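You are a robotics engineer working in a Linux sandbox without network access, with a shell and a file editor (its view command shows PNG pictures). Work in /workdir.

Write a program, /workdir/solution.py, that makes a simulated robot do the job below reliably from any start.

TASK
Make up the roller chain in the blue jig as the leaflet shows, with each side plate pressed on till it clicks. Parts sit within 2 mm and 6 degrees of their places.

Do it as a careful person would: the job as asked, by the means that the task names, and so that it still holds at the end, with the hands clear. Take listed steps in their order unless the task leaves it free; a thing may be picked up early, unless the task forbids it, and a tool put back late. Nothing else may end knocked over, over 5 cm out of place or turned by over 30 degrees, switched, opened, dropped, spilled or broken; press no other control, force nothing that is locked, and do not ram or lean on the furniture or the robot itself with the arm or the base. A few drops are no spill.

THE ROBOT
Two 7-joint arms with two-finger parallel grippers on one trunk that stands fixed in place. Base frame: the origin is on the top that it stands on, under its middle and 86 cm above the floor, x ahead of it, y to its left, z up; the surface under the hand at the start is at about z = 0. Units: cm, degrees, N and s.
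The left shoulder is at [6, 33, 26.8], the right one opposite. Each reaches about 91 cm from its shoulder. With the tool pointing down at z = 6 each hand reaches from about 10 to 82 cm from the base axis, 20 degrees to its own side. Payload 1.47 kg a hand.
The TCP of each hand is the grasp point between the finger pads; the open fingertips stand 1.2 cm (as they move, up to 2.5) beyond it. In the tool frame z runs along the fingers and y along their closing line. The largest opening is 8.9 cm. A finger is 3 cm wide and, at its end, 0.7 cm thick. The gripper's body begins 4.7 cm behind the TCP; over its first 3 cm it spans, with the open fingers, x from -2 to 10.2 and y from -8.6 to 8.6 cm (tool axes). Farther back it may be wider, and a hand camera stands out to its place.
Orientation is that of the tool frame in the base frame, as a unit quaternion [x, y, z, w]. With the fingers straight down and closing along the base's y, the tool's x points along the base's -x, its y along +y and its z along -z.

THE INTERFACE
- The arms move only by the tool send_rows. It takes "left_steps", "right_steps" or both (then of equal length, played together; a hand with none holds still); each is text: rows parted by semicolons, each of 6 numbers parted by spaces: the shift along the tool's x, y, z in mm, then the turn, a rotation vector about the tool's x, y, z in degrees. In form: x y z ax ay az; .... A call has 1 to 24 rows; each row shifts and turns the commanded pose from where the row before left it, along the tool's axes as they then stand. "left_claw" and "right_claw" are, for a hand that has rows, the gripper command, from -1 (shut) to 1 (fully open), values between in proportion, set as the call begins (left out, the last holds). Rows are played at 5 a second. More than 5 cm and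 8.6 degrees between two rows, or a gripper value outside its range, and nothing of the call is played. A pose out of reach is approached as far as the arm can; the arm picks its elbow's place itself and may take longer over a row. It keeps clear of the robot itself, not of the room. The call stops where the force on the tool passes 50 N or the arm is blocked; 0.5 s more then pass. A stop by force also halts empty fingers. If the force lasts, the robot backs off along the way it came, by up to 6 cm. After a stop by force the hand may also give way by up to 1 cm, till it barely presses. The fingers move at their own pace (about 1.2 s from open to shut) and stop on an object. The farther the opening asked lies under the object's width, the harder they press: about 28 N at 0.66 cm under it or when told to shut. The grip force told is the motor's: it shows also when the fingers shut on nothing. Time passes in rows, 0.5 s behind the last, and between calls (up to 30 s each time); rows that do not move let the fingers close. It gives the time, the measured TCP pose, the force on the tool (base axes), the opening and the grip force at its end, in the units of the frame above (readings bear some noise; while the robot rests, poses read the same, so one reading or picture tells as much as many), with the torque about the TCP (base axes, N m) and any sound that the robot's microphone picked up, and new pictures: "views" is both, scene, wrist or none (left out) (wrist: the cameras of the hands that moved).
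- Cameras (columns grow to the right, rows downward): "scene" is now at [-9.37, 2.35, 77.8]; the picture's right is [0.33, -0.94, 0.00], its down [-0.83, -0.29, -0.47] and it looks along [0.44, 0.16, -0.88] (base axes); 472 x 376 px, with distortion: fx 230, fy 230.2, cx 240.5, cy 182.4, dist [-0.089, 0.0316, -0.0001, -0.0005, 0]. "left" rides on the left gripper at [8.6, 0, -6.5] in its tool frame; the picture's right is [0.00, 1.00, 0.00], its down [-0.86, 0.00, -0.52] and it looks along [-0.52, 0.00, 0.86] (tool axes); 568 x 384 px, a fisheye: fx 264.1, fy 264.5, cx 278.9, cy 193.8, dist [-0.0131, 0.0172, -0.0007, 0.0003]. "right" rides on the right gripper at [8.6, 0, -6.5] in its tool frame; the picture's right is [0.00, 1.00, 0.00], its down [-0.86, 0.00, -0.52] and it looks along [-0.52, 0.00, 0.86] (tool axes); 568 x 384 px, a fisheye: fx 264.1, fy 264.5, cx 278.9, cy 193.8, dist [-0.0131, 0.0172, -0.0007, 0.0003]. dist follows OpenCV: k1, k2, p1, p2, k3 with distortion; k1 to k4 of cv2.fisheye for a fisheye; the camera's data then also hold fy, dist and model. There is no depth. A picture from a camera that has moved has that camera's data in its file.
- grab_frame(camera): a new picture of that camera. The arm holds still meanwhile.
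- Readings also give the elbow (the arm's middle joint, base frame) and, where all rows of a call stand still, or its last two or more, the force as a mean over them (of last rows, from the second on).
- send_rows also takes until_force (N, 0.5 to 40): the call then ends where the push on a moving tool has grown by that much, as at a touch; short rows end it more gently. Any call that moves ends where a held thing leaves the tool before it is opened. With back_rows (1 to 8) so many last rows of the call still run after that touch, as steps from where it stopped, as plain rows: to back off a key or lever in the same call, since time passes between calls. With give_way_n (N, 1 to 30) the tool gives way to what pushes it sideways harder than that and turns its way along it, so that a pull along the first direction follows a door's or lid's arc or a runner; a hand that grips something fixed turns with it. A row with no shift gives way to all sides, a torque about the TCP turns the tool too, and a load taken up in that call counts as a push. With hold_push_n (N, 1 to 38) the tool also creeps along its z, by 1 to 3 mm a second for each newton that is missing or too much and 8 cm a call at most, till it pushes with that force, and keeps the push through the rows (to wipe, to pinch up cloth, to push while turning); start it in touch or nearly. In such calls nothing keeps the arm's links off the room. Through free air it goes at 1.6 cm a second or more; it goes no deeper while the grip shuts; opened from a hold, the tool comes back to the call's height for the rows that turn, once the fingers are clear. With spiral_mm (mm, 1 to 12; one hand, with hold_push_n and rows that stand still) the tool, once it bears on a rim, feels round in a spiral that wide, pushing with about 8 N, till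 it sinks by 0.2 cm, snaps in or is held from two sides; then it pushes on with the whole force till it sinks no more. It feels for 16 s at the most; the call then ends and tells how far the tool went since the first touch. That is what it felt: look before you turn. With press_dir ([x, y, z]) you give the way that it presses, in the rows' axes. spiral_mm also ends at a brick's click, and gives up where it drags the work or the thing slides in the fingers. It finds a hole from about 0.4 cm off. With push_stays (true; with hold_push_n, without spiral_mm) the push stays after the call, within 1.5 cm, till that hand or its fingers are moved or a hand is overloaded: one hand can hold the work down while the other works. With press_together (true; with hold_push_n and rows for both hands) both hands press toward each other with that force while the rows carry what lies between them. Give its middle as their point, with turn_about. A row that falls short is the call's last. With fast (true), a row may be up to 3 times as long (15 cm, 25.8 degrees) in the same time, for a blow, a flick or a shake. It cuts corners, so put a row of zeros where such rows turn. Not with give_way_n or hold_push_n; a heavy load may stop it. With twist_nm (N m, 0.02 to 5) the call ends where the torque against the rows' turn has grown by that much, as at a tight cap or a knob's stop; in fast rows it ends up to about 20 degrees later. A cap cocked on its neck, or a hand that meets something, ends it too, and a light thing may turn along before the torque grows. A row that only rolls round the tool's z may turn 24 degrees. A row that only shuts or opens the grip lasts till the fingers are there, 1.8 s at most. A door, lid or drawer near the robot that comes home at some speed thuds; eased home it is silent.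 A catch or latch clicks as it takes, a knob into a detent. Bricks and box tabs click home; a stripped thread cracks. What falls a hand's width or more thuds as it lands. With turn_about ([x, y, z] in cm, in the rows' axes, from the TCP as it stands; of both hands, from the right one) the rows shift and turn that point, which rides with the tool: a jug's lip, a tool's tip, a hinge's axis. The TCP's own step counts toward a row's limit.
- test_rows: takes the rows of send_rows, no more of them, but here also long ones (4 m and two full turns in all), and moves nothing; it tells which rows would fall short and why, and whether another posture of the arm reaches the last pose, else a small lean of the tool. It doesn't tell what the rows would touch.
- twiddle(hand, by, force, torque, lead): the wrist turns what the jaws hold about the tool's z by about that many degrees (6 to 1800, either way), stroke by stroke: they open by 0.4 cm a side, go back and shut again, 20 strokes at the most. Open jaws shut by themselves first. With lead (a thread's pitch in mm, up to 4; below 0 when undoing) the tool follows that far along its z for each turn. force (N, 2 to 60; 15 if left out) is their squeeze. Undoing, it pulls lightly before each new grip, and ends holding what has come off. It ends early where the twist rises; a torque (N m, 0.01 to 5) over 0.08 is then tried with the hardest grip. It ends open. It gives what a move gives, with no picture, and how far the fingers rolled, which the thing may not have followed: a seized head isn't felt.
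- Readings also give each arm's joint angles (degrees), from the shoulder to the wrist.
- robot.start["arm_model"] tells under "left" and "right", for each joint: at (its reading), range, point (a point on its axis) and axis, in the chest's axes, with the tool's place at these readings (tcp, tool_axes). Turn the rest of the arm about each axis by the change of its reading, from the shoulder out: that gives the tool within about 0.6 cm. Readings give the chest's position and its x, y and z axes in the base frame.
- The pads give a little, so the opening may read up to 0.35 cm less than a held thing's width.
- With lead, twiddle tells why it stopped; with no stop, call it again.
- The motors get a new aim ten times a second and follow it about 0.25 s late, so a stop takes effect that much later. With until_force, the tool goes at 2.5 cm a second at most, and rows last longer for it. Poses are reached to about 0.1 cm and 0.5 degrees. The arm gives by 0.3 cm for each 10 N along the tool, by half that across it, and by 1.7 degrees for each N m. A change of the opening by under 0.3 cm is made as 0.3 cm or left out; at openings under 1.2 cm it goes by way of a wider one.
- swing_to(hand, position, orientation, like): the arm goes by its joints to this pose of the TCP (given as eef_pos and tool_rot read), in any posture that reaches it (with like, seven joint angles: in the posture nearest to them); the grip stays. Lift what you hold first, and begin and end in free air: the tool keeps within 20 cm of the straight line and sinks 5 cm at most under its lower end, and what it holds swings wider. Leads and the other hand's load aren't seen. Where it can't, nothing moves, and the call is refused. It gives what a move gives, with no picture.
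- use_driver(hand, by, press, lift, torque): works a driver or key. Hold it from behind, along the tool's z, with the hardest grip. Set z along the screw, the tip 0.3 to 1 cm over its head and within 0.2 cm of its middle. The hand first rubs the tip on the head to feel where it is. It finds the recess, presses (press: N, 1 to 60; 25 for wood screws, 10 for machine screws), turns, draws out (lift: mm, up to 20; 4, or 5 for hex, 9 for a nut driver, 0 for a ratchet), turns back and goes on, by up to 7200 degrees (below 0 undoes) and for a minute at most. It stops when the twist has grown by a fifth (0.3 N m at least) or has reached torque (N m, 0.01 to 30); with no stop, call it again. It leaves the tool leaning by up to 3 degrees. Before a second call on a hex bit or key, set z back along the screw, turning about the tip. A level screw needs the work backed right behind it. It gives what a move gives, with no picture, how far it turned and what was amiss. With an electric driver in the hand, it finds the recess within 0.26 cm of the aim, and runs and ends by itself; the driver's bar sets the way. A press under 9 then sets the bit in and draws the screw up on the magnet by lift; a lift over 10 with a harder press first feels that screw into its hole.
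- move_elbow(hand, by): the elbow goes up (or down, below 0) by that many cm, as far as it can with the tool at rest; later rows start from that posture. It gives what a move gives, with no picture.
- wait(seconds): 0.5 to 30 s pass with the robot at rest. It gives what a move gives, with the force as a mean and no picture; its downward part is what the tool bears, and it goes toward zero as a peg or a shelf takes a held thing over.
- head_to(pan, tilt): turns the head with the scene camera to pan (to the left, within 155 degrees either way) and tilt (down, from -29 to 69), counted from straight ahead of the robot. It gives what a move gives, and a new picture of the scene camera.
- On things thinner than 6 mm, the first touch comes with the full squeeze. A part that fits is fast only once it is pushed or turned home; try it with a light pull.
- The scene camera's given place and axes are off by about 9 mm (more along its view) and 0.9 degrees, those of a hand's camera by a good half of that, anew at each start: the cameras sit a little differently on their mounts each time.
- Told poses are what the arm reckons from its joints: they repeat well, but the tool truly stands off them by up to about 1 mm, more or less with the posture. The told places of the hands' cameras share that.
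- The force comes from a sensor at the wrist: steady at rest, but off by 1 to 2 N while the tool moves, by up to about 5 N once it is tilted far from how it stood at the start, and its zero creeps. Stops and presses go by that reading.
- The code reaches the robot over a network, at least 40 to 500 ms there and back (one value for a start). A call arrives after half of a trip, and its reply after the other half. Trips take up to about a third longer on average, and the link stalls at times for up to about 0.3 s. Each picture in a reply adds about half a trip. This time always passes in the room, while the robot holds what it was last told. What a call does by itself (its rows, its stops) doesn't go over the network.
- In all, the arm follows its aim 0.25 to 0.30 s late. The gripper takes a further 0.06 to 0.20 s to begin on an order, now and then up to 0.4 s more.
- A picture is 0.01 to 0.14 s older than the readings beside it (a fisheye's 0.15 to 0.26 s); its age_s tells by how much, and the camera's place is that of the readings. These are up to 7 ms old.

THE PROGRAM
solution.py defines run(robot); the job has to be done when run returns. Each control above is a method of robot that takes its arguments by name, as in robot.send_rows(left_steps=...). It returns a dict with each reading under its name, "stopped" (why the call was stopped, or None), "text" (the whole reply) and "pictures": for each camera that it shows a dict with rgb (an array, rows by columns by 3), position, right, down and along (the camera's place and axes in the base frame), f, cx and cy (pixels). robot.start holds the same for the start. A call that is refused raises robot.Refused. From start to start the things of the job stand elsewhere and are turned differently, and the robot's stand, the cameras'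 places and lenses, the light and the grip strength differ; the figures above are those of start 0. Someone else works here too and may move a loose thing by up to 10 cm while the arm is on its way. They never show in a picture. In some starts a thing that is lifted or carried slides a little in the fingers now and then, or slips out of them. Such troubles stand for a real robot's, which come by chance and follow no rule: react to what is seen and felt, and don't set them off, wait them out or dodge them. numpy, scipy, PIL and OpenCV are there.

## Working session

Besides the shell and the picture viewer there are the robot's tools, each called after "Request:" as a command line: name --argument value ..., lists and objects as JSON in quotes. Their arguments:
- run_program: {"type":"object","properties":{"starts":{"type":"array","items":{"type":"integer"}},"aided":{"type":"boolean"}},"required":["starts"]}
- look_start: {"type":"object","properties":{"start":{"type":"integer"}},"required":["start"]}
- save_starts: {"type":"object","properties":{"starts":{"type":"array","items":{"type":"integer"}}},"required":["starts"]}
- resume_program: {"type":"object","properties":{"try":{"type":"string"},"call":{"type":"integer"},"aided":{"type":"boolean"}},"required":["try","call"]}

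Start 0 reads:
t: 0.0
left_eef_pos: [37.68, 51.82, 35.92]
left_tool_rot: [0.0, 1.0, 0.0, 0.0]
left_contact_force: [0.0, 0.0, 0.0]
left_moment: [0.0, 0.0, 0.0]
left_grip_width: 8.89
left_finger_force: 0.2
left_joint angles: [-35.6, -21.0, 3.9, 116.2, 1.4, 84.7, 147.9]
left_elbow: [1.61, 29.4, 56.01]
right_eef_pos: [31.86, 3.48, 36.99]
right_tool_rot: [0.0, 1.0, 0.0, 0.0]
right_contact_force: [0.0, 0.0, 0.0]
right_moment: [0.0, 0.0, 0.0]
right_grip_width: 8.89
right_finger_force: 0.1
right_joint angles: [50.1, -5.6, 4.3, 99.8, 0.4, 85.8, -125.7]
right_elbow: [7.18, -31.01, 56.49]
chest position: [0.01, 0.01, 26.81]
chest axes: [[1.0, 0.0, 0.0], [0.0, 1.0, 0.0], [0.0, 0.0, 1.0]]
head pan, tilt: [19.5, 62.0]
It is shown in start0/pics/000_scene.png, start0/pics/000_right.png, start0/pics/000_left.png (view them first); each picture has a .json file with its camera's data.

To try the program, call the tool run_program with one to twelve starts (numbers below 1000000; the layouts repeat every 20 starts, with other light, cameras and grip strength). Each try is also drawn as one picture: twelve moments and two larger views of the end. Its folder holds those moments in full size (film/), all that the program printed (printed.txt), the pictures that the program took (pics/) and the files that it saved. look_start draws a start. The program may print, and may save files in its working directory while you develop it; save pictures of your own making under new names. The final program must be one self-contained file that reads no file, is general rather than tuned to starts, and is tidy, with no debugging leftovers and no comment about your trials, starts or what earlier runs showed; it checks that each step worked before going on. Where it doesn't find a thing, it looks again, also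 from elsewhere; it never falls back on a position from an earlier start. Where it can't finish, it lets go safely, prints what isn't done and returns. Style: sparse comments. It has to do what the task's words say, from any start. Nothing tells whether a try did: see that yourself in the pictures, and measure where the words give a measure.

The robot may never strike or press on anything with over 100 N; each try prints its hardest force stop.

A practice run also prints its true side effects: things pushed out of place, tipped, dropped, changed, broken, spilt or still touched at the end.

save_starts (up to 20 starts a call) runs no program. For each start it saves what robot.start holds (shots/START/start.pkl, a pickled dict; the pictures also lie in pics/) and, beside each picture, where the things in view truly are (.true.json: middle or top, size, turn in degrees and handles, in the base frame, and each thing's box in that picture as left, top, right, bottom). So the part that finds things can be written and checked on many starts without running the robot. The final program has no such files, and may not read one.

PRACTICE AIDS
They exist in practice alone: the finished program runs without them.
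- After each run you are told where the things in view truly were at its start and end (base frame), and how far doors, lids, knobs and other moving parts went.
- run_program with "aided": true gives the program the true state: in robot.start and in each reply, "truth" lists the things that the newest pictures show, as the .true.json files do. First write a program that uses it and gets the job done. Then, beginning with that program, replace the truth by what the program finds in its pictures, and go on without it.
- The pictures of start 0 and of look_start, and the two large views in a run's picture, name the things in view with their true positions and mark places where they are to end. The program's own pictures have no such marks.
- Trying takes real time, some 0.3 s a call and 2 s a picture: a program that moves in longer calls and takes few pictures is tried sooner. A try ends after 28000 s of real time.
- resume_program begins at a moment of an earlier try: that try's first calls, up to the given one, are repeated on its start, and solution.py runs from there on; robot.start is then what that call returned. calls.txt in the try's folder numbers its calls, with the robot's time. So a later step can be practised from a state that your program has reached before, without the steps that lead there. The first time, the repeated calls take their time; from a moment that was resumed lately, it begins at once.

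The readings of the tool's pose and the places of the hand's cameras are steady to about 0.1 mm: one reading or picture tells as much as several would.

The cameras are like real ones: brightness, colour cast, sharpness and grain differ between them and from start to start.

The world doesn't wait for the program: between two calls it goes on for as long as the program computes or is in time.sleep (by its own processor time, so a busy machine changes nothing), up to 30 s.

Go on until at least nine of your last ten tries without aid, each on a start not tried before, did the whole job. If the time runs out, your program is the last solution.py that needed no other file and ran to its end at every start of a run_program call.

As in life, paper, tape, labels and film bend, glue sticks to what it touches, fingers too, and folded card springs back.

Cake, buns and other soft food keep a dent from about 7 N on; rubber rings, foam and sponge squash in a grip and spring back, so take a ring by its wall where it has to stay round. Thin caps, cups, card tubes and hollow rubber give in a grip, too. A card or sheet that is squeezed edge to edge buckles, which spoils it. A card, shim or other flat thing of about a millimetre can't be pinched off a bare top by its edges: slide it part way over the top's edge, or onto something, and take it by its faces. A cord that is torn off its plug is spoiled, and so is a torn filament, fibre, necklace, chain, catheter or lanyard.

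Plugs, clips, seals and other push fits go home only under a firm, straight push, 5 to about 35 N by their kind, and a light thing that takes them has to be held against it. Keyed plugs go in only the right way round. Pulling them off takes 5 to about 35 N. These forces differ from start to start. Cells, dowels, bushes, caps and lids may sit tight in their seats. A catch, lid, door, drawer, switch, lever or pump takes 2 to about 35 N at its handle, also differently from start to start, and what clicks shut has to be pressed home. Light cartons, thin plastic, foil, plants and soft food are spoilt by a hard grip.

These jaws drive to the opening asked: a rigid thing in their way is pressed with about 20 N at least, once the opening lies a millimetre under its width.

```bash
cd /workdir; ls -laR . | head -50; cat start0/pics/*.json; nproc; free -g; python3 -V
```

```text
.:
total 16
drwxr-xr-x  4 agent agent 4096 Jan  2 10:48 .
drwxr-xr-x 22 root  root  4096 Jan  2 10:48 ..
drwxr-xr-x  2 agent agent 4096 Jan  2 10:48 pics
drwxr-xr-x  3 agent agent 4096 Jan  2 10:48 start0

./pics:
total 8
drwxr-xr-x 2 agent agent 4096 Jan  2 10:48 .
drwxr-xr-x 4 agent agent 4096 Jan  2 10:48 ..

./start0:
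total 12
drwxr-xr-x 3 agent agent 4096 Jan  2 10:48 .
drwxr-xr-x 4 agent agent 4096 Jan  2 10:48 ..
drwxr-xr-x 2 agent agent 4096 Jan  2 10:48 pics

./start0/pics:
total 872
drwxr-xr-x 2 agent agent   4096 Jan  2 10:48 .
drwxr-xr-x 3 agent agent   4096 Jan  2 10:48 ..
-rw-r--r-- 1 agent agent    266 Jan  1  1970 000_left.json
-rw-r--r-- 1 agent agent 289744 Jan  1  1970 000_left.png
-rw-r--r-- 1 agent agent    268 Jan  1  1970 000_right.json
-rw-r--r-- 1 agent agent 314942 Jan  1  1970 000_right.png
-rw-r--r-- 1 agent agent    272 Jan  1  1970 000_scene.json
-rw-r--r-- 1 agent agent 262781 Jan  1  1970 000_scene.png
{"position": [29.11, 51.87, 42.3], "right": [0.0, 1.0, -0.0015], "down": [0.8561, 0.0008, 0.5168], "along": [0.5168, -0.0013, -0.8561], "f": 264.1, "cx": 278.9, "cy": 193.8, "fy": 264.5, "dist": [-0.0131, 0.0172, -0.0007, 0.0003], "model": "fisheye", "age_s": 0.233}{"position": [23.29, 3.41, 43.45], "right": [-0.001, 1.0, -0.0005], "down": [0.8562, 0.0012, 0.5167], "along": [0.5167, 0.0001, -0.8562], "f": 264.1, "cx": 278.9, "cy": 193.8, "fy": 264.5, "dist": [-0.0131, 0.0172, -0.0007, 0.0003], "model": "fisheye", "age_s": 0.187}{"position": [-9.37, 2.35, 77.8], "right": [0.3337, -0.9427, 0.0], "down": [-0.8323, -0.2946, -0.4696], "along": [0.4426, 0.1567, -0.8829], "f": 230.0, "cx": 240.5, "cy": 182.4, "fy": 230.2, "dist": [-0.089, 0.0316, -0.0001, -0.0005, 0], "model": "radial", "age_s": 0.026}2
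               total        used        free      shared  buff/cache   available
Mem:               3           0           3           0           0           3
Swap:              0           0           0
Python 3.13.15
```

View /workdir/start0/pics/000_scene.png

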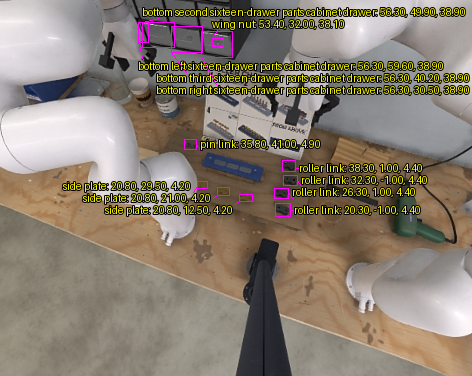

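View /workdir/start0/pics/000_right.png

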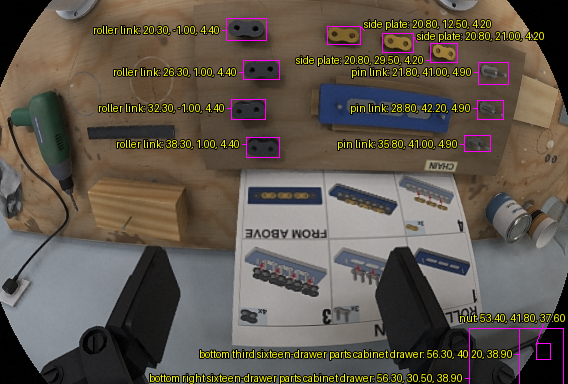

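View /workdir/start0/pics/000_left.png

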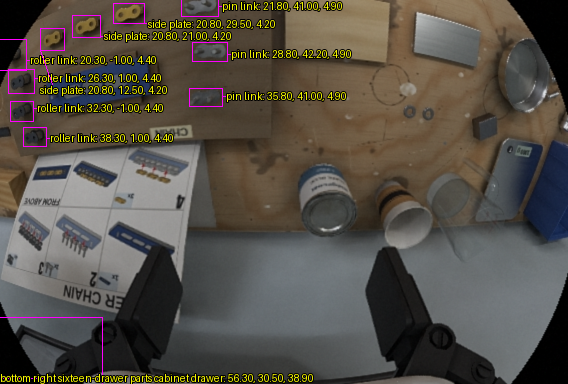

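Request:
save_starts --starts '[0,1,2,3,4,5,6,7,8,9,10,11,12,13,14,15,16,17,18,19]'

```text
shots/0: start.pkl, pics/000_scene.true.json, pics/000_right.true.json, pics/000_left.true.json
shots/1: start.pkl, pics/000_scene.true.json, pics/000_right.true.json, pics/000_left.true.json
shots/2: start.pkl, pics/000_scene.true.json, pics/000_right.true.json, pics/000_left.true.json
shots/3: start.pkl, pics/000_scene.true.json, pics/000_right.true.json, pics/000_left.true.json
shots/4: start.pkl, pics/000_scene.true.json, pics/000_right.true.json, pics/000_left.true.json
shots/5: start.pkl, pics/000_scene.true.json, pics/000_right.true.json, pics/000_left.true.json
shots/6: start.pkl, pics/000_scene.true.json, pics/000_right.true.json, pics/000_left.true.json
shots/7: start.pkl, pics/000_scene.true.json, pics/000_right.true.json, pics/000_left.true.json
shots/8: start.pkl, pics/000_scene.true.json, pics/000_right.true.json, pics/000_left.true.json
shots/9: start.pkl, pics/000_scene.true.json, pics/000_right.true.json, pics/000_left.true.json
shots/10: start.pkl, pics/000_scene.true.json, pics/000_right.true.json, pics/000_left.true.json
shots/11: start.pkl, pics/000_scene.true.json, pics/000_right.true.json, pics/000_left.true.json
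shots/12: start.pkl, pics/000_scene.true.json, pics/000_right.true.json, pics/000_left.true.json
shots/13: start.pkl, pics/000_scene.true.json, pics/000_right.true.json, pics/000_left.true.json
shots/14: start.pkl, pics/000_scene.true.json, pics/000_right.true.json, pics/000_left.true.json
shots/15: start.pkl, pics/000_scene.true.json, pics/000_right.true.json, pics/000_left.true.json
shots/16: start.pkl, pics/000_scene.true.json, pics/000_right.true.json, pics/000_left.true.json
shots/17: start.pkl, pics/000_scene.true.json, pics/000_right.true.json, pics/000_left.true.json
shots/18: start.pkl, pics/000_scene.true.json, pics/000_right.true.json, pics/000_left.true.json
shots/19: start.pkl, pics/000_scene.true.json, pics/000_right.true.json, pics/000_left.true.json
```

```bash
cd /workdir; ls shots/0 shots/0/pics; cat shots/0/pics/000_right.true.json; echo; python3 -c "
import pickle
d=pickle.load(open('shots/0/start.pkl','rb'))
for k,v in d.items():
    if k=='pictures':
        for c,p in v.items(): print(c,{a:(b if a!='rgb' else b.shape) for a,b in p.items()})
    else: print(k,v)
"
```

```text
shots/0:
pics
start.pkl

shots/0/pics:
000_left.json
000_left.png
000_left.true.json
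000_right.json
000_right.png
000_right.true.json
000_scene.json
000_scene.png
000_scene.true.json
{"time_s": 0.0, "things": [{"name": "pin link", "centre": [35.8, 41.0, 4.9], "size": [4.5, 2.1, 3.3], "yaw": -86.0, "tilt": 0, "foot_top_z": [3.3, 6.5], "box": [464, 135, 490, 151]}, {"name": "pin link", "centre": [28.8, 42.2, 4.9], "size": [4.5, 2.1, 3.3], "yaw": -96.0, "tilt": 0, "foot_top_z": [3.3, 6.5], "box": [477, 100, 503, 119]}, {"name": "pin link", "centre": [21.8, 41.0, 4.9], "size": [4.5, 2.1, 3.3], "yaw": -87.0, "tilt": 0, "foot_top_z": [3.3, 6.5], "box": [478, 62, 508, 84]}, {"name": "roller link", "centre": [38.3, 1.0, 4.4], "size": [4.9, 2.4, 2.2], "yaw": -93.0, "tilt": 0, "foot_top_z": [3.3, 5.5], "box": [246, 137, 279, 157]}, {"name": "roller link", "centre": [32.3, -1.0, 4.4], "size": [4.9, 2.4, 2.2], "yaw": -85.0, "tilt": 0, "foot_top_z": [3.3, 5.5], "box": [231, 99, 265, 119]}, {"name": "roller link", "centre": [26.3, 1.0, 4.4], "size": [4.9, 2.4, 2.2], "yaw": -88.0, "tilt": 0, "foot_top_z": [3.3, 5.5], "box": [243, 60, 279, 79]}, {"name": "roller link", "centre": [20.3, -1.0, 4.4], "size": [4.9, 2.4, 2.2], "yaw": -95.0, "tilt": 0, "foot_top_z": [3.3, 5.5], "box": [226, 18, 266, 40]}, {"name": "side plate", "centre": [20.8, 29.5, 4.2], "size": [4.5, 2.1, 0.3], "yaw": -90.0, "tilt": 0, "foot_top_z": [4.1, 4.4], "box": [430, 43, 457, 62]}, {"name": "side plate", "centre": [20.8, 21.0, 4.2], "size": [4.5, 2.1, 0.3], "yaw": -90.0, "tilt": 0, "foot_top_z": [4.1, 4.4], "box": [382, 33, 413, 52]}, {"name": "side plate", "centre": [20.8, 12.5, 4.2], "size": [4.5, 2.1, 0.3], "yaw": -90.0, "tilt": 0, "foot_top_z": [4.1, 4.4], "box": [327, 26, 360, 44]}, {"name": "nut", "centre": [53.4, 41.8, 37.6], "size": [1.9, 1.6, 0.8], "yaw": 102.0, "tilt": 0, "foot_top_z": [37.2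, 38.0], "box": [536, 343, 550, 359]}, {"name": "bottom second sixteen-drawer parts cabinet drawer", "centre": [56.3, 49.9, 38.9], "handles": [[48.0, 49.9, 40.4]], "moves": "slides", "axis": [-1.0, 0.0, 0.0], "now": 0.0, "shut_open": [0.0, 12.5]}, {"name": "bottom left sixteen-drawer parts cabinet drawer", "centre": [56.3, 59.6, 38.9], "handles": [[48.0, 59.6, 40.4]], "moves": "slides", "axis": [-1.0, 0.0, 0.0], "now": 0.0, "shut_open": [0.0, 12.5]}, {"name": "bottom third sixteen-drawer parts cabinet drawer", "centre": [56.3, 40.2, 38.9], "handles": [[48.0, 40.2, 40.4]], "moves": "slides", "axis": [-1.0, 0.0, 0.0], "now": 0.0, "shut_open": [0.0, 12.5], "box": [519, 328, 563, 385]}, {"name": "wing nut", "centre": [53.4, 32.0, 38.1], "size": [3.8, 1.2, 1.9], "yaw": 102.0, "tilt": 0, "foot_top_z": [37.2, 39.1]}, {"name": "bottom right sixteen-drawer parts cabinet drawer", "centre": [56.3, 30.5, 38.9], "handles": [[48.0, 30.5, 40.4]], "moves": "slides", "axis": [-1.0, 0.0, 0.0], "now": 0.0, "shut_open": [0.0, 12.5], "box": [469, 328, 563, 430]}]}
stopped None
text t: 0.0
left_eef_pos: [37.68, 51.82, 35.92]
left_tool_rot: [0.0, 1.0, 0.0, 0.0]
left_contact_force: [0.0, 0.0, 0.0]
left_moment: [0.0, 0.0, 0.0]
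left_grip_width: 8.89
left_finger_force: 0.2
left_joint angles: [-35.6, -21.0, 3.9, 116.2, 1.4, 84.7, 147.9]
left_elbow: [1.61, 29.4, 56.01]
right_eef_pos: [31.86, 3.48, 36.99]
right_tool_rot: [0.0, 1.0, 0.0, 0.0]
right_contact_force: [0.0, 0.0, 0.0]
right_moment: [0.0, 0.0, 0.0]
right_grip_width: 8.89
right_finger_force: 0.1
right_joint angles: [50.1, -5.6, 4.3, 99.8, 0.4, 85.8, -125.7]
right_elbow: [7.18, -31.01, 56.49]
chest position: [0.01, 0.01, 26.81]
chest axes: [[1.0, 0.0, 0.0], [0.0, 1.0, 0.0], [0.0, 0.0, 1.0]]
head pan, tilt: [19.5, 62.0]
t 0.0
left_eef_pos [37.68, 51.82, 35.92]
left_tool_rot [0.0, 1.0, 0.0, 0.0]
left_contact_force [0.0, 0.0, 0.0]
left_moment [0.0, 0.0, 0.0]
left_grip_width 8.89
left_finger_force 0.2
left_joint angles [-35.6, -21.0, 3.9, 116.2, 1.4, 84.7, 147.9]
left_elbow [1.61, 29.4, 56.01]
right_eef_pos [31.86, 3.48, 36.99]
right_tool_rot [0.0, 1.0, 0.0, 0.0]
right_contact_force [0.0, 0.0, 0.0]
right_moment [0.0, 0.0, 0.0]
right_grip_width 8.89
right_finger_force 0.1
right_joint angles [50.1, -5.6, 4.3, 99.8, 0.4, 85.8, -125.7]
right_elbow [7.18, -31.01, 56.49]
chest position [0.01, 0.01, 26.81]
chest axes [[1.0, 0.0, 0.0], [0.0, 1.0, 0.0], [0.0, 0.0, 1.0]]
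head pan, tilt [19.5, 62.0]
scene {'position': array([-9.37,  2.35, 77.8 ]), 'right': array([ 0.3337, -0.9427,  0.    ]), 'down': array([-0.8323, -0.2946, -0.4696]), 'along': array([ 0.4426,  0.1567, -0.8829]), 'f': 230.0, 'cx': 240.5, 'cy': 182.4, 'fy': 230.2, 'dist': array([-0.089 ,  0.0316, -0.0001, -0.0005,  0.    ]), 'model': 'radial', 'age_s': 0.026, 'rgb': (376, 472, 3)}
right {'position': array([23.29,  3.41, 43.45]), 'right': array([-1.e-03,  1.e+00, -5.e-04]), 'down': array([0.8562, 0.0012, 0.5167]), 'along': array([ 5.167e-01,  1.000e-04, -8.562e-01]), 'f': 264.1, 'cx': 278.9, 'cy': 193.8, 'fy': 264.5, 'dist': array([-0.0131,  0.0172, -0.0007,  0.0003]), 'model': 'fisheye', 'age_s': 0.187, 'rgb': (384, 568, 3)}
left {'position': array([29.11, 51.87, 42.3 ]), 'right': array([ 0.    ,  1.    , -0.0015]), 'down': array([8.561e-01, 8.000e-04, 5.168e-01]), 'along': array([ 0.5168, -0.0013, -0.8561]), 'f': 264.1, 'cx': 278.9, 'cy': 193.8, 'fy': 264.5, 'dist': array([-0.0131,  0.0172, -0.0007,  0.0003]), 'model': 'fisheye', 'age_s': 0.233, 'rgb': (384, 568, 3)}
arm_model {'left': {'at': [-35.61, -21.0, 3.89, 116.24, 1.41, 84.74, 147.89], 'range': [[-175.0, 175.0], [-116.0, 118.0], [-175.0, 175.0], [-3.0, 181.0], [-175.0, 175.0], [-95.0, 178.0], [-175.0, 175.0]], 'point': [[6.0, 33.0, 0.0], [6.0, 33.0, 0.0], [-2.53, 26.89, 27.36], [1.65, 29.45, 29.24], [31.24, 47.79, 33.8], [31.24, 47.79, 33.8], [37.68, 51.83, 24.09]], 'axis': [[0.0, 0.0, -1.0], [-0.5823, 0.813, 0.0], [0.2913, 0.2086, -0.9336], [-0.5294, 0.848, 0.0243], [-0.8435, -0.5292, 0.0921], [-0.5315, 0.8471, -0.0002], [0.0002, 0.0004, 1.0]], 'slides': [False, False, False, False, False, False, False], 'tcp': [37.68, 51.82, 9.11], 'tool_axes': [[-1.0, 0.0, 0.0002], [0.0, 1.0, -0.0004], [-0.0002, -0.0004, -1.0]]},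 'right': {'at': [50.12, -5.62, 4.26, 99.84, 0.44, 85.76, -125.72], 'range': [[-175.0, 175.0], [-116.0, 118.0], [-175.0, 175.0], [-3.0, 181.0], [-175.0, 175.0], [-95.0, 178.0], [-175.0, 175.0]], 'point': [[6.0, -33.0, 0.0], [6.0, -33.0, 0.0], [4.16, -35.2, 29.16], [7.2, -30.95, 29.68], [27.41, -2.71, 34.87], [27.41, -2.71, 34.87], [31.84, 3.47, 25.17]], 'axis': [[0.0, 0.0, 1.0], [-0.7673, 0.6412, 0.0], [-0.0628, -0.0751, 0.9952], [-0.8126, 0.5827, -0.0073], [0.5816, 0.8101, -0.074], [-0.8123, 0.5832, 0.0003], [-0.0003, 0.0002, -1.0]], 'slides': [False, False, False, False, False, False, False], 'tcp': [31.84, 3.47, 10.19], 'tool_axes': [[-1.0, -0.0008, 0.0003], [-0.0008, 1.0, 0.0002], [-0.0003, 0.0002, -1.0]]}}
```

```bash
cd /workdir; cat > ov.py <<'E'
import pickle,json,numpy as np
from PIL import Image
for s in range(20):
    d=pickle.load(open(f'shots/{s}/start.pkl','rb'))
    th={}
    for c in ['scene','left','right']:
        for t in json.load(open(f'shots/{s}/pics/000_{c}.true.json'))['things']:
            th[(t['name'],tuple(t['centre']))]=t
    print('==',s,d['left_eef_pos'],d['left_tool_rot'],d['right_eef_pos'],d['right_tool_rot'],d['head pan, tilt'], d['chest position'])
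    for k,t in sorted(th.items()):
        if 'link' in k[0] or 'plate' in k[0] or 'jig' in k[0]:
            print('   ',k[0],t['centre'],t.get('size'),t.get('yaw'),t.get('foot_top_z'))
    print('    other:',sorted(set(k[0] for k in th if not('link' in k[0] or 'plate' in k[0]))))
for g in range(4):
    im=Image.new('RGB',(568*2+472,384*5))
    for i in range(5):
        d=pickle.load(open(f'shots/{g*5+i}/start.pkl','rb'))
        x=0
        for c in ['scene','left','right']:
            p=Image.fromarray(d['pictures'][c]['rgb']); im.paste(p,(x,384*i)); x+=p.width
    im.save(f'pics/ov{g}.png')
E
python3 ov.py
```

```text
== 0 [37.68, 51.82, 35.92] [0.0, 1.0, 0.0, 0.0] [31.86, 3.48, 36.99] [0.0, 1.0, 0.0, 0.0] [19.5, 62.0] [0.01, 0.01, 26.81]
    pin link [21.8, 41.0, 4.9] [4.5, 2.1, 3.3] -87.0 [3.3, 6.5]
    pin link [28.8, 42.2, 4.9] [4.5, 2.1, 3.3] -96.0 [3.3, 6.5]
    pin link [35.8, 41.0, 4.9] [4.5, 2.1, 3.3] -86.0 [3.3, 6.5]
    roller link [20.3, -1.0, 4.4] [4.9, 2.4, 2.2] -95.0 [3.3, 5.5]
    roller link [26.3, 1.0, 4.4] [4.9, 2.4, 2.2] -88.0 [3.3, 5.5]
    roller link [32.3, -1.0, 4.4] [4.9, 2.4, 2.2] -85.0 [3.3, 5.5]
    roller link [38.3, 1.0, 4.4] [4.9, 2.4, 2.2] -93.0 [3.3, 5.5]
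    side plate [20.8, 12.5, 4.2] [4.5, 2.1, 0.3] -90.0 [4.1, 4.4]
    side plate [20.8, 21.0, 4.2] [4.5, 2.1, 0.3] -90.0 [4.1, 4.4]
    side plate [20.8, 29.5, 4.2] [4.5, 2.1, 0.3] -90.0 [4.1, 4.4]
    other: ['bottom left sixteen-drawer parts cabinet drawer', 'bottom right sixteen-drawer parts cabinet drawer', 'bottom second sixteen-drawer parts cabinet drawer', 'bottom third sixteen-drawer parts cabinet drawer', 'nut', 'wing nut']
== 1 [42.62, 47.83, 27.1] [0.0, 1.0, 0.0, 0.0] [46.26, 1.34, 27.91] [0.0, 1.0, 0.0, 0.0] [24.5, 59.5] [-0.01, -0.0, 26.81]
    pin link [26.8, 41.0, 4.9] [4.5, 2.1, 3.3] -87.0 [3.3, 6.5]
    pin link [33.8, 42.2, 4.9] [4.5, 2.1, 3.3] -96.0 [3.3, 6.5]
    pin link [40.8, 41.0, 4.9] [4.5, 2.1, 3.3] -86.0 [3.3, 6.5]
    roller link [25.3, -1.0, 4.4] [4.9, 2.4, 2.2] -95.0 [3.3, 5.5]
    roller link [31.3, 1.0, 4.4] [4.9, 2.4, 2.2] -88.0 [3.3, 5.5]
    roller link [37.3, -1.0, 4.4] [4.9, 2.4, 2.2] -85.0 [3.3, 5.5]
    roller link [43.3, 1.0, 4.4] [4.9, 2.4, 2.2] -93.0 [3.3, 5.5]
    side plate [25.8, 12.5, 4.2] [4.5, 2.1, 0.3] -90.0 [4.1, 4.4]
    side plate [25.8, 21.0, 4.2] [4.5, 2.1, 0.3] -90.0 [4.1, 4.4]
    side plate [25.8, 29.5, 4.2] [4.5, 2.1, 0.3] -90.0 [4.1, 4.4]
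    other: ['bottom right sixteen-drawer parts cabinet drawer', 'bottom second sixteen-drawer parts cabinet drawer', 'bottom third sixteen-drawer parts cabinet drawer', 'chain leaflet', 'paint can lid', 'wing nut']
== 2 [35.15, 51.12, 34.74] [0.0, 1.0, 0.0, 0.0] [38.77, 5.39, 32.51] [-0.001, 1.0, 0.0, 0.0] [16.8, 59.3] [-0.01, -0.0, 26.8]
    chain jig [36.3, 21.0, 4.8] [23.0, 6.0, 3.1] -90.0 [3.3, 6.4]
    pin link [26.8, 41.0, 4.9] [4.5, 2.1, 3.3] -87.0 [3.3, 6.5]
    pin link [33.8, 42.2, 4.9] [4.5, 2.1, 3.3] -96.0 [3.3, 6.5]
    pin link [40.8, 41.0, 4.9] [4.5, 2.1, 3.3] -86.0 [3.3, 6.5]
    roller link [25.3, -1.0, 4.4] [4.9, 2.4, 2.2] -95.0 [3.3, 5.5]
    roller link [31.3, 1.0, 4.4] [4.9, 2.4, 2.2] -88.0 [3.3, 5.5]
    roller link [37.3, -1.0, 4.4] [4.9, 2.4, 2.2] -85.0 [3.3, 5.5]
    roller link [43.3, 1.0, 4.4] [4.9, 2.4, 2.2] -93.0 [3.3, 5.5]
    side plate [25.8, 12.5, 4.2] [4.5, 2.1, 0.3] -90.0 [4.1, 4.4]
    side plate [25.8, 21.0, 4.2] [4.5, 2.1, 0.3] -90.0 [4.1, 4.4]
    side plate [25.8, 29.5, 4.2] [4.5, 2.1, 0.3] -90.0 [4.1, 4.4]
    other: ['bottom left sixteen-drawer parts cabinet drawer', 'bottom second sixteen-drawer parts cabinet drawer', 'bottom third sixteen-drawer parts cabinet drawer', 'chain jig', 'chain leaflet', 'wing nut']
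== 3 [35.4, 43.45, 32.2] [-0.001, 1.0, 0.0, 0.0] [38.81, 4.9, 35.6] [0.0, 1.0, 0.0, 0.0] [32.7, 57.2] [0.01, -0.01, 26.82]
    chain jig [36.3, 31.0, 4.8] [23.0, 6.0, 3.1] -90.0 [3.3, 6.4]
    pin link [26.8, 51.0, 4.9] [4.5, 2.1, 3.3] -87.0 [3.3, 6.5]
    pin link [33.8, 52.2, 4.9] [4.5, 2.1, 3.3] -96.0 [3.3, 6.5]
    pin link [40.8, 51.0, 4.9] [4.5, 2.1, 3.3] -86.0 [3.3, 6.5]
    roller link [25.3, 9.0, 4.4] [4.9, 2.4, 2.2] -95.0 [3.3, 5.5]
    roller link [31.3, 11.0, 4.4] [4.9, 2.4, 2.2] -88.0 [3.3, 5.5]
    roller link [37.3, 9.0, 4.4] [4.9, 2.4, 2.2] -85.0 [3.3, 5.5]
    roller link [43.3, 11.0, 4.4] [4.9, 2.4, 2.2] -93.0 [3.3, 5.5]
    side plate [25.8, 22.5, 4.2] [4.5, 2.1, 0.3] -90.0 [4.1, 4.4]
    side plate [25.8, 31.0, 4.2] [4.5, 2.1, 0.3] -90.0 [4.1, 4.4]
    side plate [25.8, 39.5, 4.2] [4.5, 2.1, 0.3] -90.0 [4.1, 4.4]
    other: ['bottom right sixteen-drawer parts cabinet drawer', 'bottom third sixteen-drawer parts cabinet drawer', 'chain jig', 'chain leaflet', 'chain parts board', 'wing nut']
== 4 [40.66, 52.0, 36.41] [0.0, 1.0, 0.0, 0.0] [38.78, 5.36, 33.48] [0.0, 1.0, 0.0, 0.0] [20.0, 59.6] [-0.02, 0.01, 26.78]
    chain jig [36.3, 21.0, 4.8] [23.0, 6.0, 3.1] -90.0 [3.3, 6.4]
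    pin link [26.8, 41.0, 4.9] [4.5, 2.1, 3.3] -87.0 [3.3, 6.5]
    pin link [33.8, 42.2, 4.9] [4.5, 2.1, 3.3] -96.0 [3.3, 6.5]
    pin link [40.8, 41.0, 4.9] [4.5, 2.1, 3.3] -86.0 [3.3, 6.5]
    roller link [25.3, -1.0, 4.4] [4.9, 2.4, 2.2] -95.0 [3.3, 5.5]
    roller link [31.3, 1.0, 4.4] [4.9, 2.4, 2.2] -88.0 [3.3, 5.5]
    roller link [37.3, -1.0, 4.4] [4.9, 2.4, 2.2] -85.0 [3.3, 5.5]
    roller link [43.3, 1.0, 4.4] [4.9, 2.4, 2.2] -93.0 [3.3, 5.5]
    side plate [25.8, 12.5, 4.2] [4.5, 2.1, 0.3] -90.0 [4.1, 4.4]
    side plate [25.8, 21.0, 4.2] [4.5, 2.1, 0.3] -90.0 [4.1, 4.4]
    side plate [25.8, 29.5, 4.2] [4.5, 2.1, 0.3] -90.0 [4.1, 4.4]
    other: ['bottom left sixteen-drawer parts cabinet drawer', 'bottom right sixteen-drawer parts cabinet drawer', 'bottom second sixteen-drawer parts cabinet drawer', 'bottom third sixteen-drawer parts cabinet drawer', 'chain jig', 'paint can lid']
== 5 [39.46, 50.5, 32.84] [0.0, 1.0, 0.0, 0.0] [38.47, 7.31, 30.74] [0.0, 1.0, 0.0, 0.001] [24.3, 59.7] [-0.02, -0.01, 26.8]
    chain jig [36.3, 21.0, 4.8] [23.0, 6.0, 3.1] -90.0 [3.3, 6.4]
    pin link [26.8, 41.0, 4.9] [4.5, 2.1, 3.3] -87.0 [3.3, 6.5]
    pin link [33.8, 42.2, 4.9] [4.5, 2.1, 3.3] -96.0 [3.3, 6.5]
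    pin link [40.8, 41.0, 4.9] [4.5, 2.1, 3.3] -86.0 [3.3, 6.5]
    roller link [25.3, -1.0, 4.4] [4.9, 2.4, 2.2] -95.0 [3.3, 5.5]
    roller link [31.3, 1.0, 4.4] [4.9, 2.4, 2.2] -88.0 [3.3, 5.5]
    roller link [37.3, -1.0, 4.4] [4.9, 2.4, 2.2] -85.0 [3.3, 5.5]
    roller link [43.3, 1.0, 4.4] [4.9, 2.4, 2.2] -93.0 [3.3, 5.5]
    side plate [25.8, 12.5, 4.2] [4.5, 2.1, 0.3] -90.0 [4.1, 4.4]
    side plate [25.8, 21.0, 4.2] [4.5, 2.1, 0.3] -90.0 [4.1, 4.4]
    side plate [25.8, 29.5, 4.2] [4.5, 2.1, 0.3] -90.0 [4.1, 4.4]
    other: ['bottom left sixteen-drawer parts cabinet drawer', 'bottom right sixteen-drawer parts cabinet drawer', 'bottom second sixteen-drawer parts cabinet drawer', 'bottom third sixteen-drawer parts cabinet drawer', 'chain jig', 'wing nut']
== 6 [31.12, 43.43, 37.51] [-0.001, 1.0, 0.0, 0.0] [38.61, 6.44, 32.54] [-0.001, 1.0, 0.0, 0.0] [18.7, 58.5] [0.02, -0.01, 26.82]
    chain jig [36.3, 21.0, 4.8] [23.0, 6.0, 3.1] -90.0 [3.3, 6.4]
    pin link [26.8, 41.0, 4.9] [4.5, 2.1, 3.3] -87.0 [3.3, 6.5]
    pin link [33.8, 42.2, 4.9] [4.5, 2.1, 3.3] -96.0 [3.3, 6.5]
    pin link [40.8, 41.0, 4.9] [4.5, 2.1, 3.3] -86.0 [3.3, 6.5]
    roller link [25.3, -1.0, 4.4] [4.9, 2.4, 2.2] -95.0 [3.3, 5.5]
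    roller link [31.3, 1.0, 4.4] [4.9, 2.4, 2.2] -88.0 [3.3, 5.5]
    roller link [37.3, -1.0, 4.4] [4.9, 2.4, 2.2] -85.0 [3.3, 5.5]
    roller link [43.3, 1.0, 4.4] [4.9, 2.4, 2.2] -93.0 [3.3, 5.5]
    side plate [25.8, 12.5, 4.2] [4.5, 2.1, 0.3] -90.0 [4.1, 4.4]
    side plate [25.8, 21.0, 4.2] [4.5, 2.1, 0.3] -90.0 [4.1, 4.4]
    side plate [25.8, 29.5, 4.2] [4.5, 2.1, 0.3] -90.0 [4.1, 4.4]
    other: ['bottom right sixteen-drawer parts cabinet drawer', 'bottom second sixteen-drawer parts cabinet drawer', 'bottom third sixteen-drawer parts cabinet drawer', 'chain jig', 'chain leaflet', 'nut']
== 7 [34.85, 37.95, 33.48] [-0.001, 1.0, 0.002, 0.001] [46.26, 1.62, 30.6] [0.0, 1.0, 0.0, 0.0] [19.8, 58.5] [0.0, 0.0, 26.81]
    chain jig [36.3, 21.0, 4.8] [23.0, 6.0, 3.1] -90.0 [3.3, 6.4]
    pin link [26.8, 41.0, 4.9] [4.5, 2.1, 3.3] -87.0 [3.3, 6.5]
    pin link [33.8, 42.2, 4.9] [4.5, 2.1, 3.3] -96.0 [3.3, 6.5]
    pin link [40.8, 41.0, 4.9] [4.5, 2.1, 3.3] -86.0 [3.3, 6.5]
    roller link [25.3, -1.0, 4.4] [4.9, 2.4, 2.2] -95.0 [3.3, 5.5]
    roller link [31.3, 1.0, 4.4] [4.9, 2.4, 2.2] -88.0 [3.3, 5.5]
    roller link [37.3, -1.0, 4.4] [4.9, 2.4, 2.2] -85.0 [3.3, 5.5]
    roller link [43.3, 1.0, 4.4] [4.9, 2.4, 2.2] -93.0 [3.3, 5.5]
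    side plate [25.8, 12.5, 4.2] [4.5, 2.1, 0.3] -90.0 [4.1, 4.4]
    side plate [25.8, 21.0, 4.2] [4.5, 2.1, 0.3] -90.0 [4.1, 4.4]
    side plate [25.8, 29.5, 4.2] [4.5, 2.1, 0.3] -90.0 [4.1, 4.4]
    other: ['bottom right sixteen-drawer parts cabinet drawer', 'bottom second sixteen-drawer parts cabinet drawer', 'bottom third sixteen-drawer parts cabinet drawer', 'chain jig', 'chain leaflet', 'wing nut']
== 8 [38.54, 51.19, 31.6] [0.0, 1.0, 0.0, 0.0] [46.31, 1.27, 31.29] [0.001, 1.0, 0.0, 0.0] [24.5, 60.9] [-0.01, -0.01, 26.81]
    pin link [21.8, 46.0, 4.9] [4.5, 2.1, 3.3] -87.0 [3.3, 6.5]
    pin link [28.8, 47.2, 4.9] [4.5, 2.1, 3.3] -96.0 [3.3, 6.5]
    pin link [35.8, 46.0, 4.9] [4.5, 2.1, 3.3] -86.0 [3.3, 6.5]
    roller link [20.3, 4.0, 4.4] [4.9, 2.4, 2.2] -95.0 [3.3, 5.5]
    roller link [26.3, 6.0, 4.4] [4.9, 2.4, 2.2] -88.0 [3.3, 5.5]
    roller link [32.3, 4.0, 4.4] [4.9, 2.4, 2.2] -85.0 [3.3, 5.5]
    roller link [38.3, 6.0, 4.4] [4.9, 2.4, 2.2] -93.0 [3.3, 5.5]
    side plate [20.8, 17.5, 4.2] [4.5, 2.1, 0.3] -90.0 [4.1, 4.4]
    side plate [20.8, 26.0, 4.2] [4.5, 2.1, 0.3] -90.0 [4.1, 4.4]
    side plate [20.8, 34.5, 4.2] [4.5, 2.1, 0.3] -90.0 [4.1, 4.4]
    other: ['bottom left sixteen-drawer parts cabinet drawer', 'bottom right sixteen-drawer parts cabinet drawer', 'bottom second sixteen-drawer parts cabinet drawer', 'bottom third sixteen-drawer parts cabinet drawer', 'paint can lid', 'wing nut']
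== 9 [33.11, 45.49, 35.13] [0.0, 1.0, 0.0, 0.0] [46.24, 1.67, 31.73] [0.0, 1.0, 0.001, 0.001] [17.9, 59.4] [0.02, -0.0, 26.79]
    pin link [26.8, 41.0, 4.9] [4.5, 2.1, 3.3] -87.0 [3.3, 6.5]
    pin link [33.8, 42.2, 4.9] [4.5, 2.1, 3.3] -96.0 [3.3, 6.5]
    pin link [40.8, 41.0, 4.9] [4.5, 2.1, 3.3] -86.0 [3.3, 6.5]
    roller link [25.3, -1.0, 4.4] [4.9, 2.4, 2.2] -95.0 [3.3, 5.5]
    roller link [31.3, 1.0, 4.4] [4.9, 2.4, 2.2] -88.0 [3.3, 5.5]
    roller link [37.3, -1.0, 4.4] [4.9, 2.4, 2.2] -85.0 [3.3, 5.5]
    roller link [43.3, 1.0, 4.4] [4.9, 2.4, 2.2] -93.0 [3.3, 5.5]
    side plate [25.8, 12.5, 4.2] [4.5, 2.1, 0.3] -90.0 [4.1, 4.4]
    side plate [25.8, 21.0, 4.2] [4.5, 2.1, 0.3] -90.0 [4.1, 4.4]
    side plate [25.8, 29.5, 4.2] [4.5, 2.1, 0.3] -90.0 [4.1, 4.4]
    other: ['bottom left sixteen-drawer parts cabinet drawer', 'bottom right sixteen-drawer parts cabinet drawer', 'bottom second sixteen-drawer parts cabinet drawer', 'bottom third sixteen-drawer parts cabinet drawer', 'chain leaflet', 'wing nut']
== 10 [38.28, 51.34, 32.78] [0.0, 1.0, -0.001, 0.0] [38.91, 4.31, 30.96] [0.0, 1.0, 0.0, 0.0] [28.1, 59.7] [-0.01, -0.01, 26.79]
    chain jig [36.3, 21.0, 4.8] [23.0, 6.0, 3.1] -90.0 [3.3, 6.4]
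    pin link [26.8, 41.0, 4.9] [4.5, 2.1, 3.3] -87.0 [3.3, 6.5]
    pin link [33.8, 42.2, 4.9] [4.5, 2.1, 3.3] -96.0 [3.3, 6.5]
    pin link [40.8, 41.0, 4.9] [4.5, 2.1, 3.3] -86.0 [3.3, 6.5]
    roller link [25.3, -1.0, 4.4] [4.9, 2.4, 2.2] -95.0 [3.3, 5.5]
    roller link [31.3, 1.0, 4.4] [4.9, 2.4, 2.2] -88.0 [3.3, 5.5]
    roller link [37.3, -1.0, 4.4] [4.9, 2.4, 2.2] -85.0 [3.3, 5.5]
    roller link [43.3, 1.0, 4.4] [4.9, 2.4, 2.2] -93.0 [3.3, 5.5]
    side plate [25.8, 12.5, 4.2] [4.5, 2.1, 0.3] -90.0 [4.1, 4.4]
    side plate [25.8, 21.0, 4.2] [4.5, 2.1, 0.3] -90.0 [4.1, 4.4]
    side plate [25.8, 29.5, 4.2] [4.5, 2.1, 0.3] -90.0 [4.1, 4.4]
    other: ['bottom left sixteen-drawer parts cabinet drawer', 'bottom right sixteen-drawer parts cabinet drawer', 'bottom second sixteen-drawer parts cabinet drawer', 'bottom third sixteen-drawer parts cabinet drawer', 'chain jig', 'paint can lid']
== 11 [42.01, 44.82, 29.4] [0.0, 1.0, 0.0, 0.0] [45.58, 8.25, 29.41] [0.001, 1.0, 0.0, 0.0] [25.9, 58.9] [0.01, 0.02, 26.8]
    pin link [26.8, 41.0, 4.9] [4.5, 2.1, 3.3] -87.0 [3.3, 6.5]
    pin link [33.8, 42.2, 4.9] [4.5, 2.1, 3.3] -96.0 [3.3, 6.5]
    pin link [40.8, 41.0, 4.9] [4.5, 2.1, 3.3] -86.0 [3.3, 6.5]
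    roller link [25.3, -1.0, 4.4] [4.9, 2.4, 2.2] -95.0 [3.3, 5.5]
    roller link [31.3, 1.0, 4.4] [4.9, 2.4, 2.2] -88.0 [3.3, 5.5]
    roller link [37.3, -1.0, 4.4] [4.9, 2.4, 2.2] -85.0 [3.3, 5.5]
    roller link [43.3, 1.0, 4.4] [4.9, 2.4, 2.2] -93.0 [3.3, 5.5]
    side plate [25.8, 12.5, 4.2] [4.5, 2.1, 0.3] -90.0 [4.1, 4.4]
    side plate [25.8, 21.0, 4.2] [4.5, 2.1, 0.3] -90.0 [4.1, 4.4]
    side plate [25.8, 29.5, 4.2] [4.5, 2.1, 0.3] -90.0 [4.1, 4.4]
    other: ['bottom left sixteen-drawer parts cabinet drawer', 'bottom right sixteen-drawer parts cabinet drawer', 'bottom second sixteen-drawer parts cabinet drawer', 'bottom third sixteen-drawer parts cabinet drawer', 'chain leaflet', 'paint can lid']
== 12 [34.8, 43.77, 36.82] [0.0, 1.0, 0.0, 0.0] [38.72, 5.98, 31.76] [0.002, 1.0, 0.0, -0.001] [22.2, 58.9] [0.0, 0.0, 26.8]
    chain jig [36.3, 21.0, 4.8] [23.0, 6.0, 3.1] -90.0 [3.3, 6.4]
    pin link [26.8, 41.0, 4.9] [4.5, 2.1, 3.3] -87.0 [3.3, 6.5]
    pin link [33.8, 42.2, 4.9] [4.5, 2.1, 3.3] -96.0 [3.3, 6.5]
    pin link [40.8, 41.0, 4.9] [4.5, 2.1, 3.3] -86.0 [3.3, 6.5]
    roller link [25.3, -1.0, 4.4] [4.9, 2.4, 2.2] -95.0 [3.3, 5.5]
    roller link [31.3, 1.0, 4.4] [4.9, 2.4, 2.2] -88.0 [3.3, 5.5]
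    roller link [37.3, -1.0, 4.4] [4.9, 2.4, 2.2] -85.0 [3.3, 5.5]
    roller link [43.3, 1.0, 4.4] [4.9, 2.4, 2.2] -93.0 [3.3, 5.5]
    side plate [25.8, 12.5, 4.2] [4.5, 2.1, 0.3] -90.0 [4.1, 4.4]
    side plate [25.8, 21.0, 4.2] [4.5, 2.1, 0.3] -90.0 [4.1, 4.4]
    side plate [25.8, 29.5, 4.2] [4.5, 2.1, 0.3] -90.0 [4.1, 4.4]
    other: ['bottom right sixteen-drawer parts cabinet drawer', 'bottom second sixteen-drawer parts cabinet drawer', 'bottom third sixteen-drawer parts cabinet drawer', 'chain jig', 'chain leaflet', 'wing nut']
== 13 [41.52, 48.76, 27.41] [-0.001, 1.0, 0.0, -0.001] [39.14, 0.82, 38.1] [0.0, 1.0, 0.0, 0.0] [19.1, 60.8] [-0.0, -0.01, 26.8]
    pin link [21.8, 41.0, 4.9] [4.5, 2.1, 3.3] -87.0 [3.3, 6.5]
    pin link [28.8, 42.2, 4.9] [4.5, 2.1, 3.3] -96.0 [3.3, 6.5]
    pin link [35.8, 41.0, 4.9] [4.5, 2.1, 3.3] -86.0 [3.3, 6.5]
    roller link [20.3, -1.0, 4.4] [4.9, 2.4, 2.2] -95.0 [3.3, 5.5]
    roller link [26.3, 1.0, 4.4] [4.9, 2.4, 2.2] -88.0 [3.3, 5.5]
    roller link [32.3, -1.0, 4.4] [4.9, 2.4, 2.2] -85.0 [3.3, 5.5]
    roller link [38.3, 1.0, 4.4] [4.9, 2.4, 2.2] -93.0 [3.3, 5.5]
    side plate [20.8, 12.5, 4.2] [4.5, 2.1, 0.3] -90.0 [4.1, 4.4]
    side plate [20.8, 21.0, 4.2] [4.5, 2.1, 0.3] -90.0 [4.1, 4.4]
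    side plate [20.8, 29.5, 4.2] [4.5, 2.1, 0.3] -90.0 [4.1, 4.4]
    other: ['blue paint can', 'bottom right sixteen-drawer parts cabinet drawer', 'bottom second sixteen-drawer parts cabinet drawer', 'bottom third sixteen-drawer parts cabinet drawer', 'paint can lid', 'wing nut']
== 14 [38.35, 46.14, 37.21] [0.0, 1.0, -0.001, 0.0] [38.77, 5.83, 36.54] [0.0, 1.0, 0.0, 0.0] [15.2, 60.3] [-0.0, 0.0, 26.82]
    chain jig [36.3, 21.0, 4.8] [23.0, 6.0, 3.1] -90.0 [3.3, 6.4]
    pin link [26.8, 41.0, 4.9] [4.5, 2.1, 3.3] -87.0 [3.3, 6.5]
    pin link [33.8, 42.2, 4.9] [4.5, 2.1, 3.3] -96.0 [3.3, 6.5]
    pin link [40.8, 41.0, 4.9] [4.5, 2.1, 3.3] -86.0 [3.3, 6.5]
    roller link [25.3, -1.0, 4.4] [4.9, 2.4, 2.2] -95.0 [3.3, 5.5]
    roller link [31.3, 1.0, 4.4] [4.9, 2.4, 2.2] -88.0 [3.3, 5.5]
    roller link [37.3, -1.0, 4.4] [4.9, 2.4, 2.2] -85.0 [3.3, 5.5]
    roller link [43.3, 1.0, 4.4] [4.9, 2.4, 2.2] -93.0 [3.3, 5.5]
    side plate [25.8, 12.5, 4.2] [4.5, 2.1, 0.3] -90.0 [4.1, 4.4]
    side plate [25.8, 21.0, 4.2] [4.5, 2.1, 0.3] -90.0 [4.1, 4.4]
    side plate [25.8, 29.5, 4.2] [4.5, 2.1, 0.3] -90.0 [4.1, 4.4]
    other: ['bottom right sixteen-drawer parts cabinet drawer', 'bottom second sixteen-drawer parts cabinet drawer', 'bottom third sixteen-drawer parts cabinet drawer', 'chain jig', 'nut', 'wing nut']
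== 15 [18.61, 70.98, 30.35] [0.0, 1.0, 0.0, 0.0] [38.88, 4.42, 33.16] [-0.001, 1.0, 0.0, 0.0] [21.5, 61.0] [-0.0, 0.0, 26.8]
    bright steel slide plate [24.0, 86.0, 0.4] [14.0, 7.0, 0.8] 90.0 [0.0, 0.8]
    pin link [21.8, 46.0, 4.9] [4.5, 2.1, 3.3] -87.0 [3.3, 6.5]
    pin link [28.8, 47.2, 4.9] [4.5, 2.1, 3.3] -96.0 [3.3, 6.5]
    pin link [35.8, 46.0, 4.9] [4.5, 2.1, 3.3] -86.0 [3.3, 6.5]
    roller link [20.3, 4.0, 4.4] [4.9, 2.4, 2.2] -95.0 [3.3, 5.5]
    roller link [26.3, 6.0, 4.4] [4.9, 2.4, 2.2] -88.0 [3.3, 5.5]
    roller link [32.3, 4.0, 4.4] [4.9, 2.4, 2.2] -85.0 [3.3, 5.5]
    roller link [38.3, 6.0, 4.4] [4.9, 2.4, 2.2] -93.0 [3.3, 5.5]
    side plate [20.8, 17.5, 4.2] [4.5, 2.1, 0.3] -90.0 [4.1, 4.4]
    side plate [20.8, 26.0, 4.2] [4.5, 2.1, 0.3] -90.0 [4.1, 4.4]
    side plate [20.8, 34.5, 4.2] [4.5, 2.1, 0.3] -90.0 [4.1, 4.4]
    other: ['bottom right sixteen-drawer parts cabinet drawer', 'chain leaflet', 'nail', 'plywood sample', 'washer']
== 16 [34.79, 54.2, 37.5] [-0.001, 1.0, 0.0, 0.0] [38.83, 5.14, 29.01] [-0.001, 1.0, 0.0, 0.0] [22.7, 59.2] [0.0, 0.0, 26.8]
    chain jig [36.3, 21.0, 4.8] [23.0, 6.0, 3.1] -90.0 [3.3, 6.4]
    pin link [26.8, 41.0, 4.9] [4.5, 2.1, 3.3] -87.0 [3.3, 6.5]
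    pin link [33.8, 42.2, 4.9] [4.5, 2.1, 3.3] -96.0 [3.3, 6.5]
    pin link [40.8, 41.0, 4.9] [4.5, 2.1, 3.3] -86.0 [3.3, 6.5]
    roller link [25.3, -1.0, 4.4] [4.9, 2.4, 2.2] -95.0 [3.3, 5.5]
    roller link [31.3, 1.0, 4.4] [4.9, 2.4, 2.2] -88.0 [3.3, 5.5]
    roller link [37.3, -1.0, 4.4] [4.9, 2.4, 2.2] -85.0 [3.3, 5.5]
    roller link [43.3, 1.0, 4.4] [4.9, 2.4, 2.2] -93.0 [3.3, 5.5]
    side plate [25.8, 12.5, 4.2] [4.5, 2.1, 0.3] -90.0 [4.1, 4.4]
    side plate [25.8, 21.0, 4.2] [4.5, 2.1, 0.3] -90.0 [4.1, 4.4]
    side plate [25.8, 29.5, 4.2] [4.5, 2.1, 0.3] -90.0 [4.1, 4.4]
    other: ['bottom left sixteen-drawer parts cabinet drawer', 'bottom second sixteen-drawer parts cabinet drawer', 'chain jig', 'nut']
== 17 [38.35, 51.35, 28.28] [0.0, 1.0, 0.0, 0.0] [31.64, 4.97, 37.49] [0.0, 1.0, 0.0, 0.0] [22.1, 58.8] [0.01, -0.0, 26.8]
    pin link [26.8, 41.0, 4.9] [4.5, 2.1, 3.3] -87.0 [3.3, 6.5]
    pin link [33.8, 42.2, 4.9] [4.5, 2.1, 3.3] -96.0 [3.3, 6.5]
    pin link [40.8, 41.0, 4.9] [4.5, 2.1, 3.3] -86.0 [3.3, 6.5]
    roller link [25.3, -1.0, 4.4] [4.9, 2.4, 2.2] -95.0 [3.3, 5.5]
    roller link [31.3, 1.0, 4.4] [4.9, 2.4, 2.2] -88.0 [3.3, 5.5]
    roller link [37.3, -1.0, 4.4] [4.9, 2.4, 2.2] -85.0 [3.3, 5.5]
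    roller link [43.3, 1.0, 4.4] [4.9, 2.4, 2.2] -93.0 [3.3, 5.5]
    side plate [25.8, 12.5, 4.2] [4.5, 2.1, 0.3] -90.0 [4.1, 4.4]
    side plate [25.8, 21.0, 4.2] [4.5, 2.1, 0.3] -90.0 [4.1, 4.4]
    side plate [25.8, 29.5, 4.2] [4.5, 2.1, 0.3] -90.0 [4.1, 4.4]
    other: ['bottom left sixteen-drawer parts cabinet drawer', 'bottom second sixteen-drawer parts cabinet drawer', 'bottom third sixteen-drawer parts cabinet drawer', 'nut', 'paint can lid', 'wing nut']
== 18 [40.72, 45.47, 32.95] [-0.001, 1.0, -0.001, -0.001] [46.15, 3.05, 27.49] [-0.001, 1.0, -0.001, -0.001] [22.2, 58.6] [-0.01, -0.01, 26.81]
    chain jig [36.3, 21.0, 4.8] [23.0, 6.0, 3.1] -90.0 [3.3, 6.4]
    pin link [26.8, 41.0, 4.9] [4.5, 2.1, 3.3] -87.0 [3.3, 6.5]
    pin link [33.8, 42.2, 4.9] [4.5, 2.1, 3.3] -96.0 [3.3, 6.5]
    pin link [40.8, 41.0, 4.9] [4.5, 2.1, 3.3] -86.0 [3.3, 6.5]
    roller link [25.3, -1.0, 4.4] [4.9, 2.4, 2.2] -95.0 [3.3, 5.5]
    roller link [31.3, 1.0, 4.4] [4.9, 2.4, 2.2] -88.0 [3.3, 5.5]
    roller link [37.3, -1.0, 4.4] [4.9, 2.4, 2.2] -85.0 [3.3, 5.5]
    roller link [43.3, 1.0, 4.4] [4.9, 2.4, 2.2] -93.0 [3.3, 5.5]
    side plate [25.8, 12.5, 4.2] [4.5, 2.1, 0.3] -90.0 [4.1, 4.4]
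    side plate [25.8, 21.0, 4.2] [4.5, 2.1, 0.3] -90.0 [4.1, 4.4]
    side plate [25.8, 29.5, 4.2] [4.5, 2.1, 0.3] -90.0 [4.1, 4.4]
    other: ['bottom right sixteen-drawer parts cabinet drawer', 'bottom second sixteen-drawer parts cabinet drawer', 'bottom third sixteen-drawer parts cabinet drawer', 'chain jig', 'chain leaflet', 'wing nut']
== 19 [31.11, 43.43, 38.12] [0.0, 1.0, 0.0, 0.0] [38.89, 4.72, 28.15] [-0.001, 1.0, 0.0, 0.0] [17.7, 59.0] [0.01, -0.0, 26.81]
    chain jig [36.3, 21.0, 4.8] [23.0, 6.0, 3.1] -90.0 [3.3, 6.4]
    pin link [26.8, 41.0, 4.9] [4.5, 2.1, 3.3] -87.0 [3.3, 6.5]
    pin link [33.8, 42.2, 4.9] [4.5, 2.1, 3.3] -96.0 [3.3, 6.5]
    pin link [40.8, 41.0, 4.9] [4.5, 2.1, 3.3] -86.0 [3.3, 6.5]
    roller link [25.3, -1.0, 4.4] [4.9, 2.4, 2.2] -95.0 [3.3, 5.5]
    roller link [31.3, 1.0, 4.4] [4.9, 2.4, 2.2] -88.0 [3.3, 5.5]
    roller link [37.3, -1.0, 4.4] [4.9, 2.4, 2.2] -85.0 [3.3, 5.5]
    roller link [43.3, 1.0, 4.4] [4.9, 2.4, 2.2] -93.0 [3.3, 5.5]
    side plate [25.8, 12.5, 4.2] [4.5, 2.1, 0.3] -90.0 [4.1, 4.4]
    side plate [25.8, 21.0, 4.2] [4.5, 2.1, 0.3] -90.0 [4.1, 4.4]
    side plate [25.8, 29.5, 4.2] [4.5, 2.1, 0.3] -90.0 [4.1, 4.4]
    other: ['bottom second sixteen-drawer parts cabinet drawer', 'bottom third sixteen-drawer parts cabinet drawer', 'chain jig', 'chain leaflet', 'chain parts board', 'wing nut']
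```

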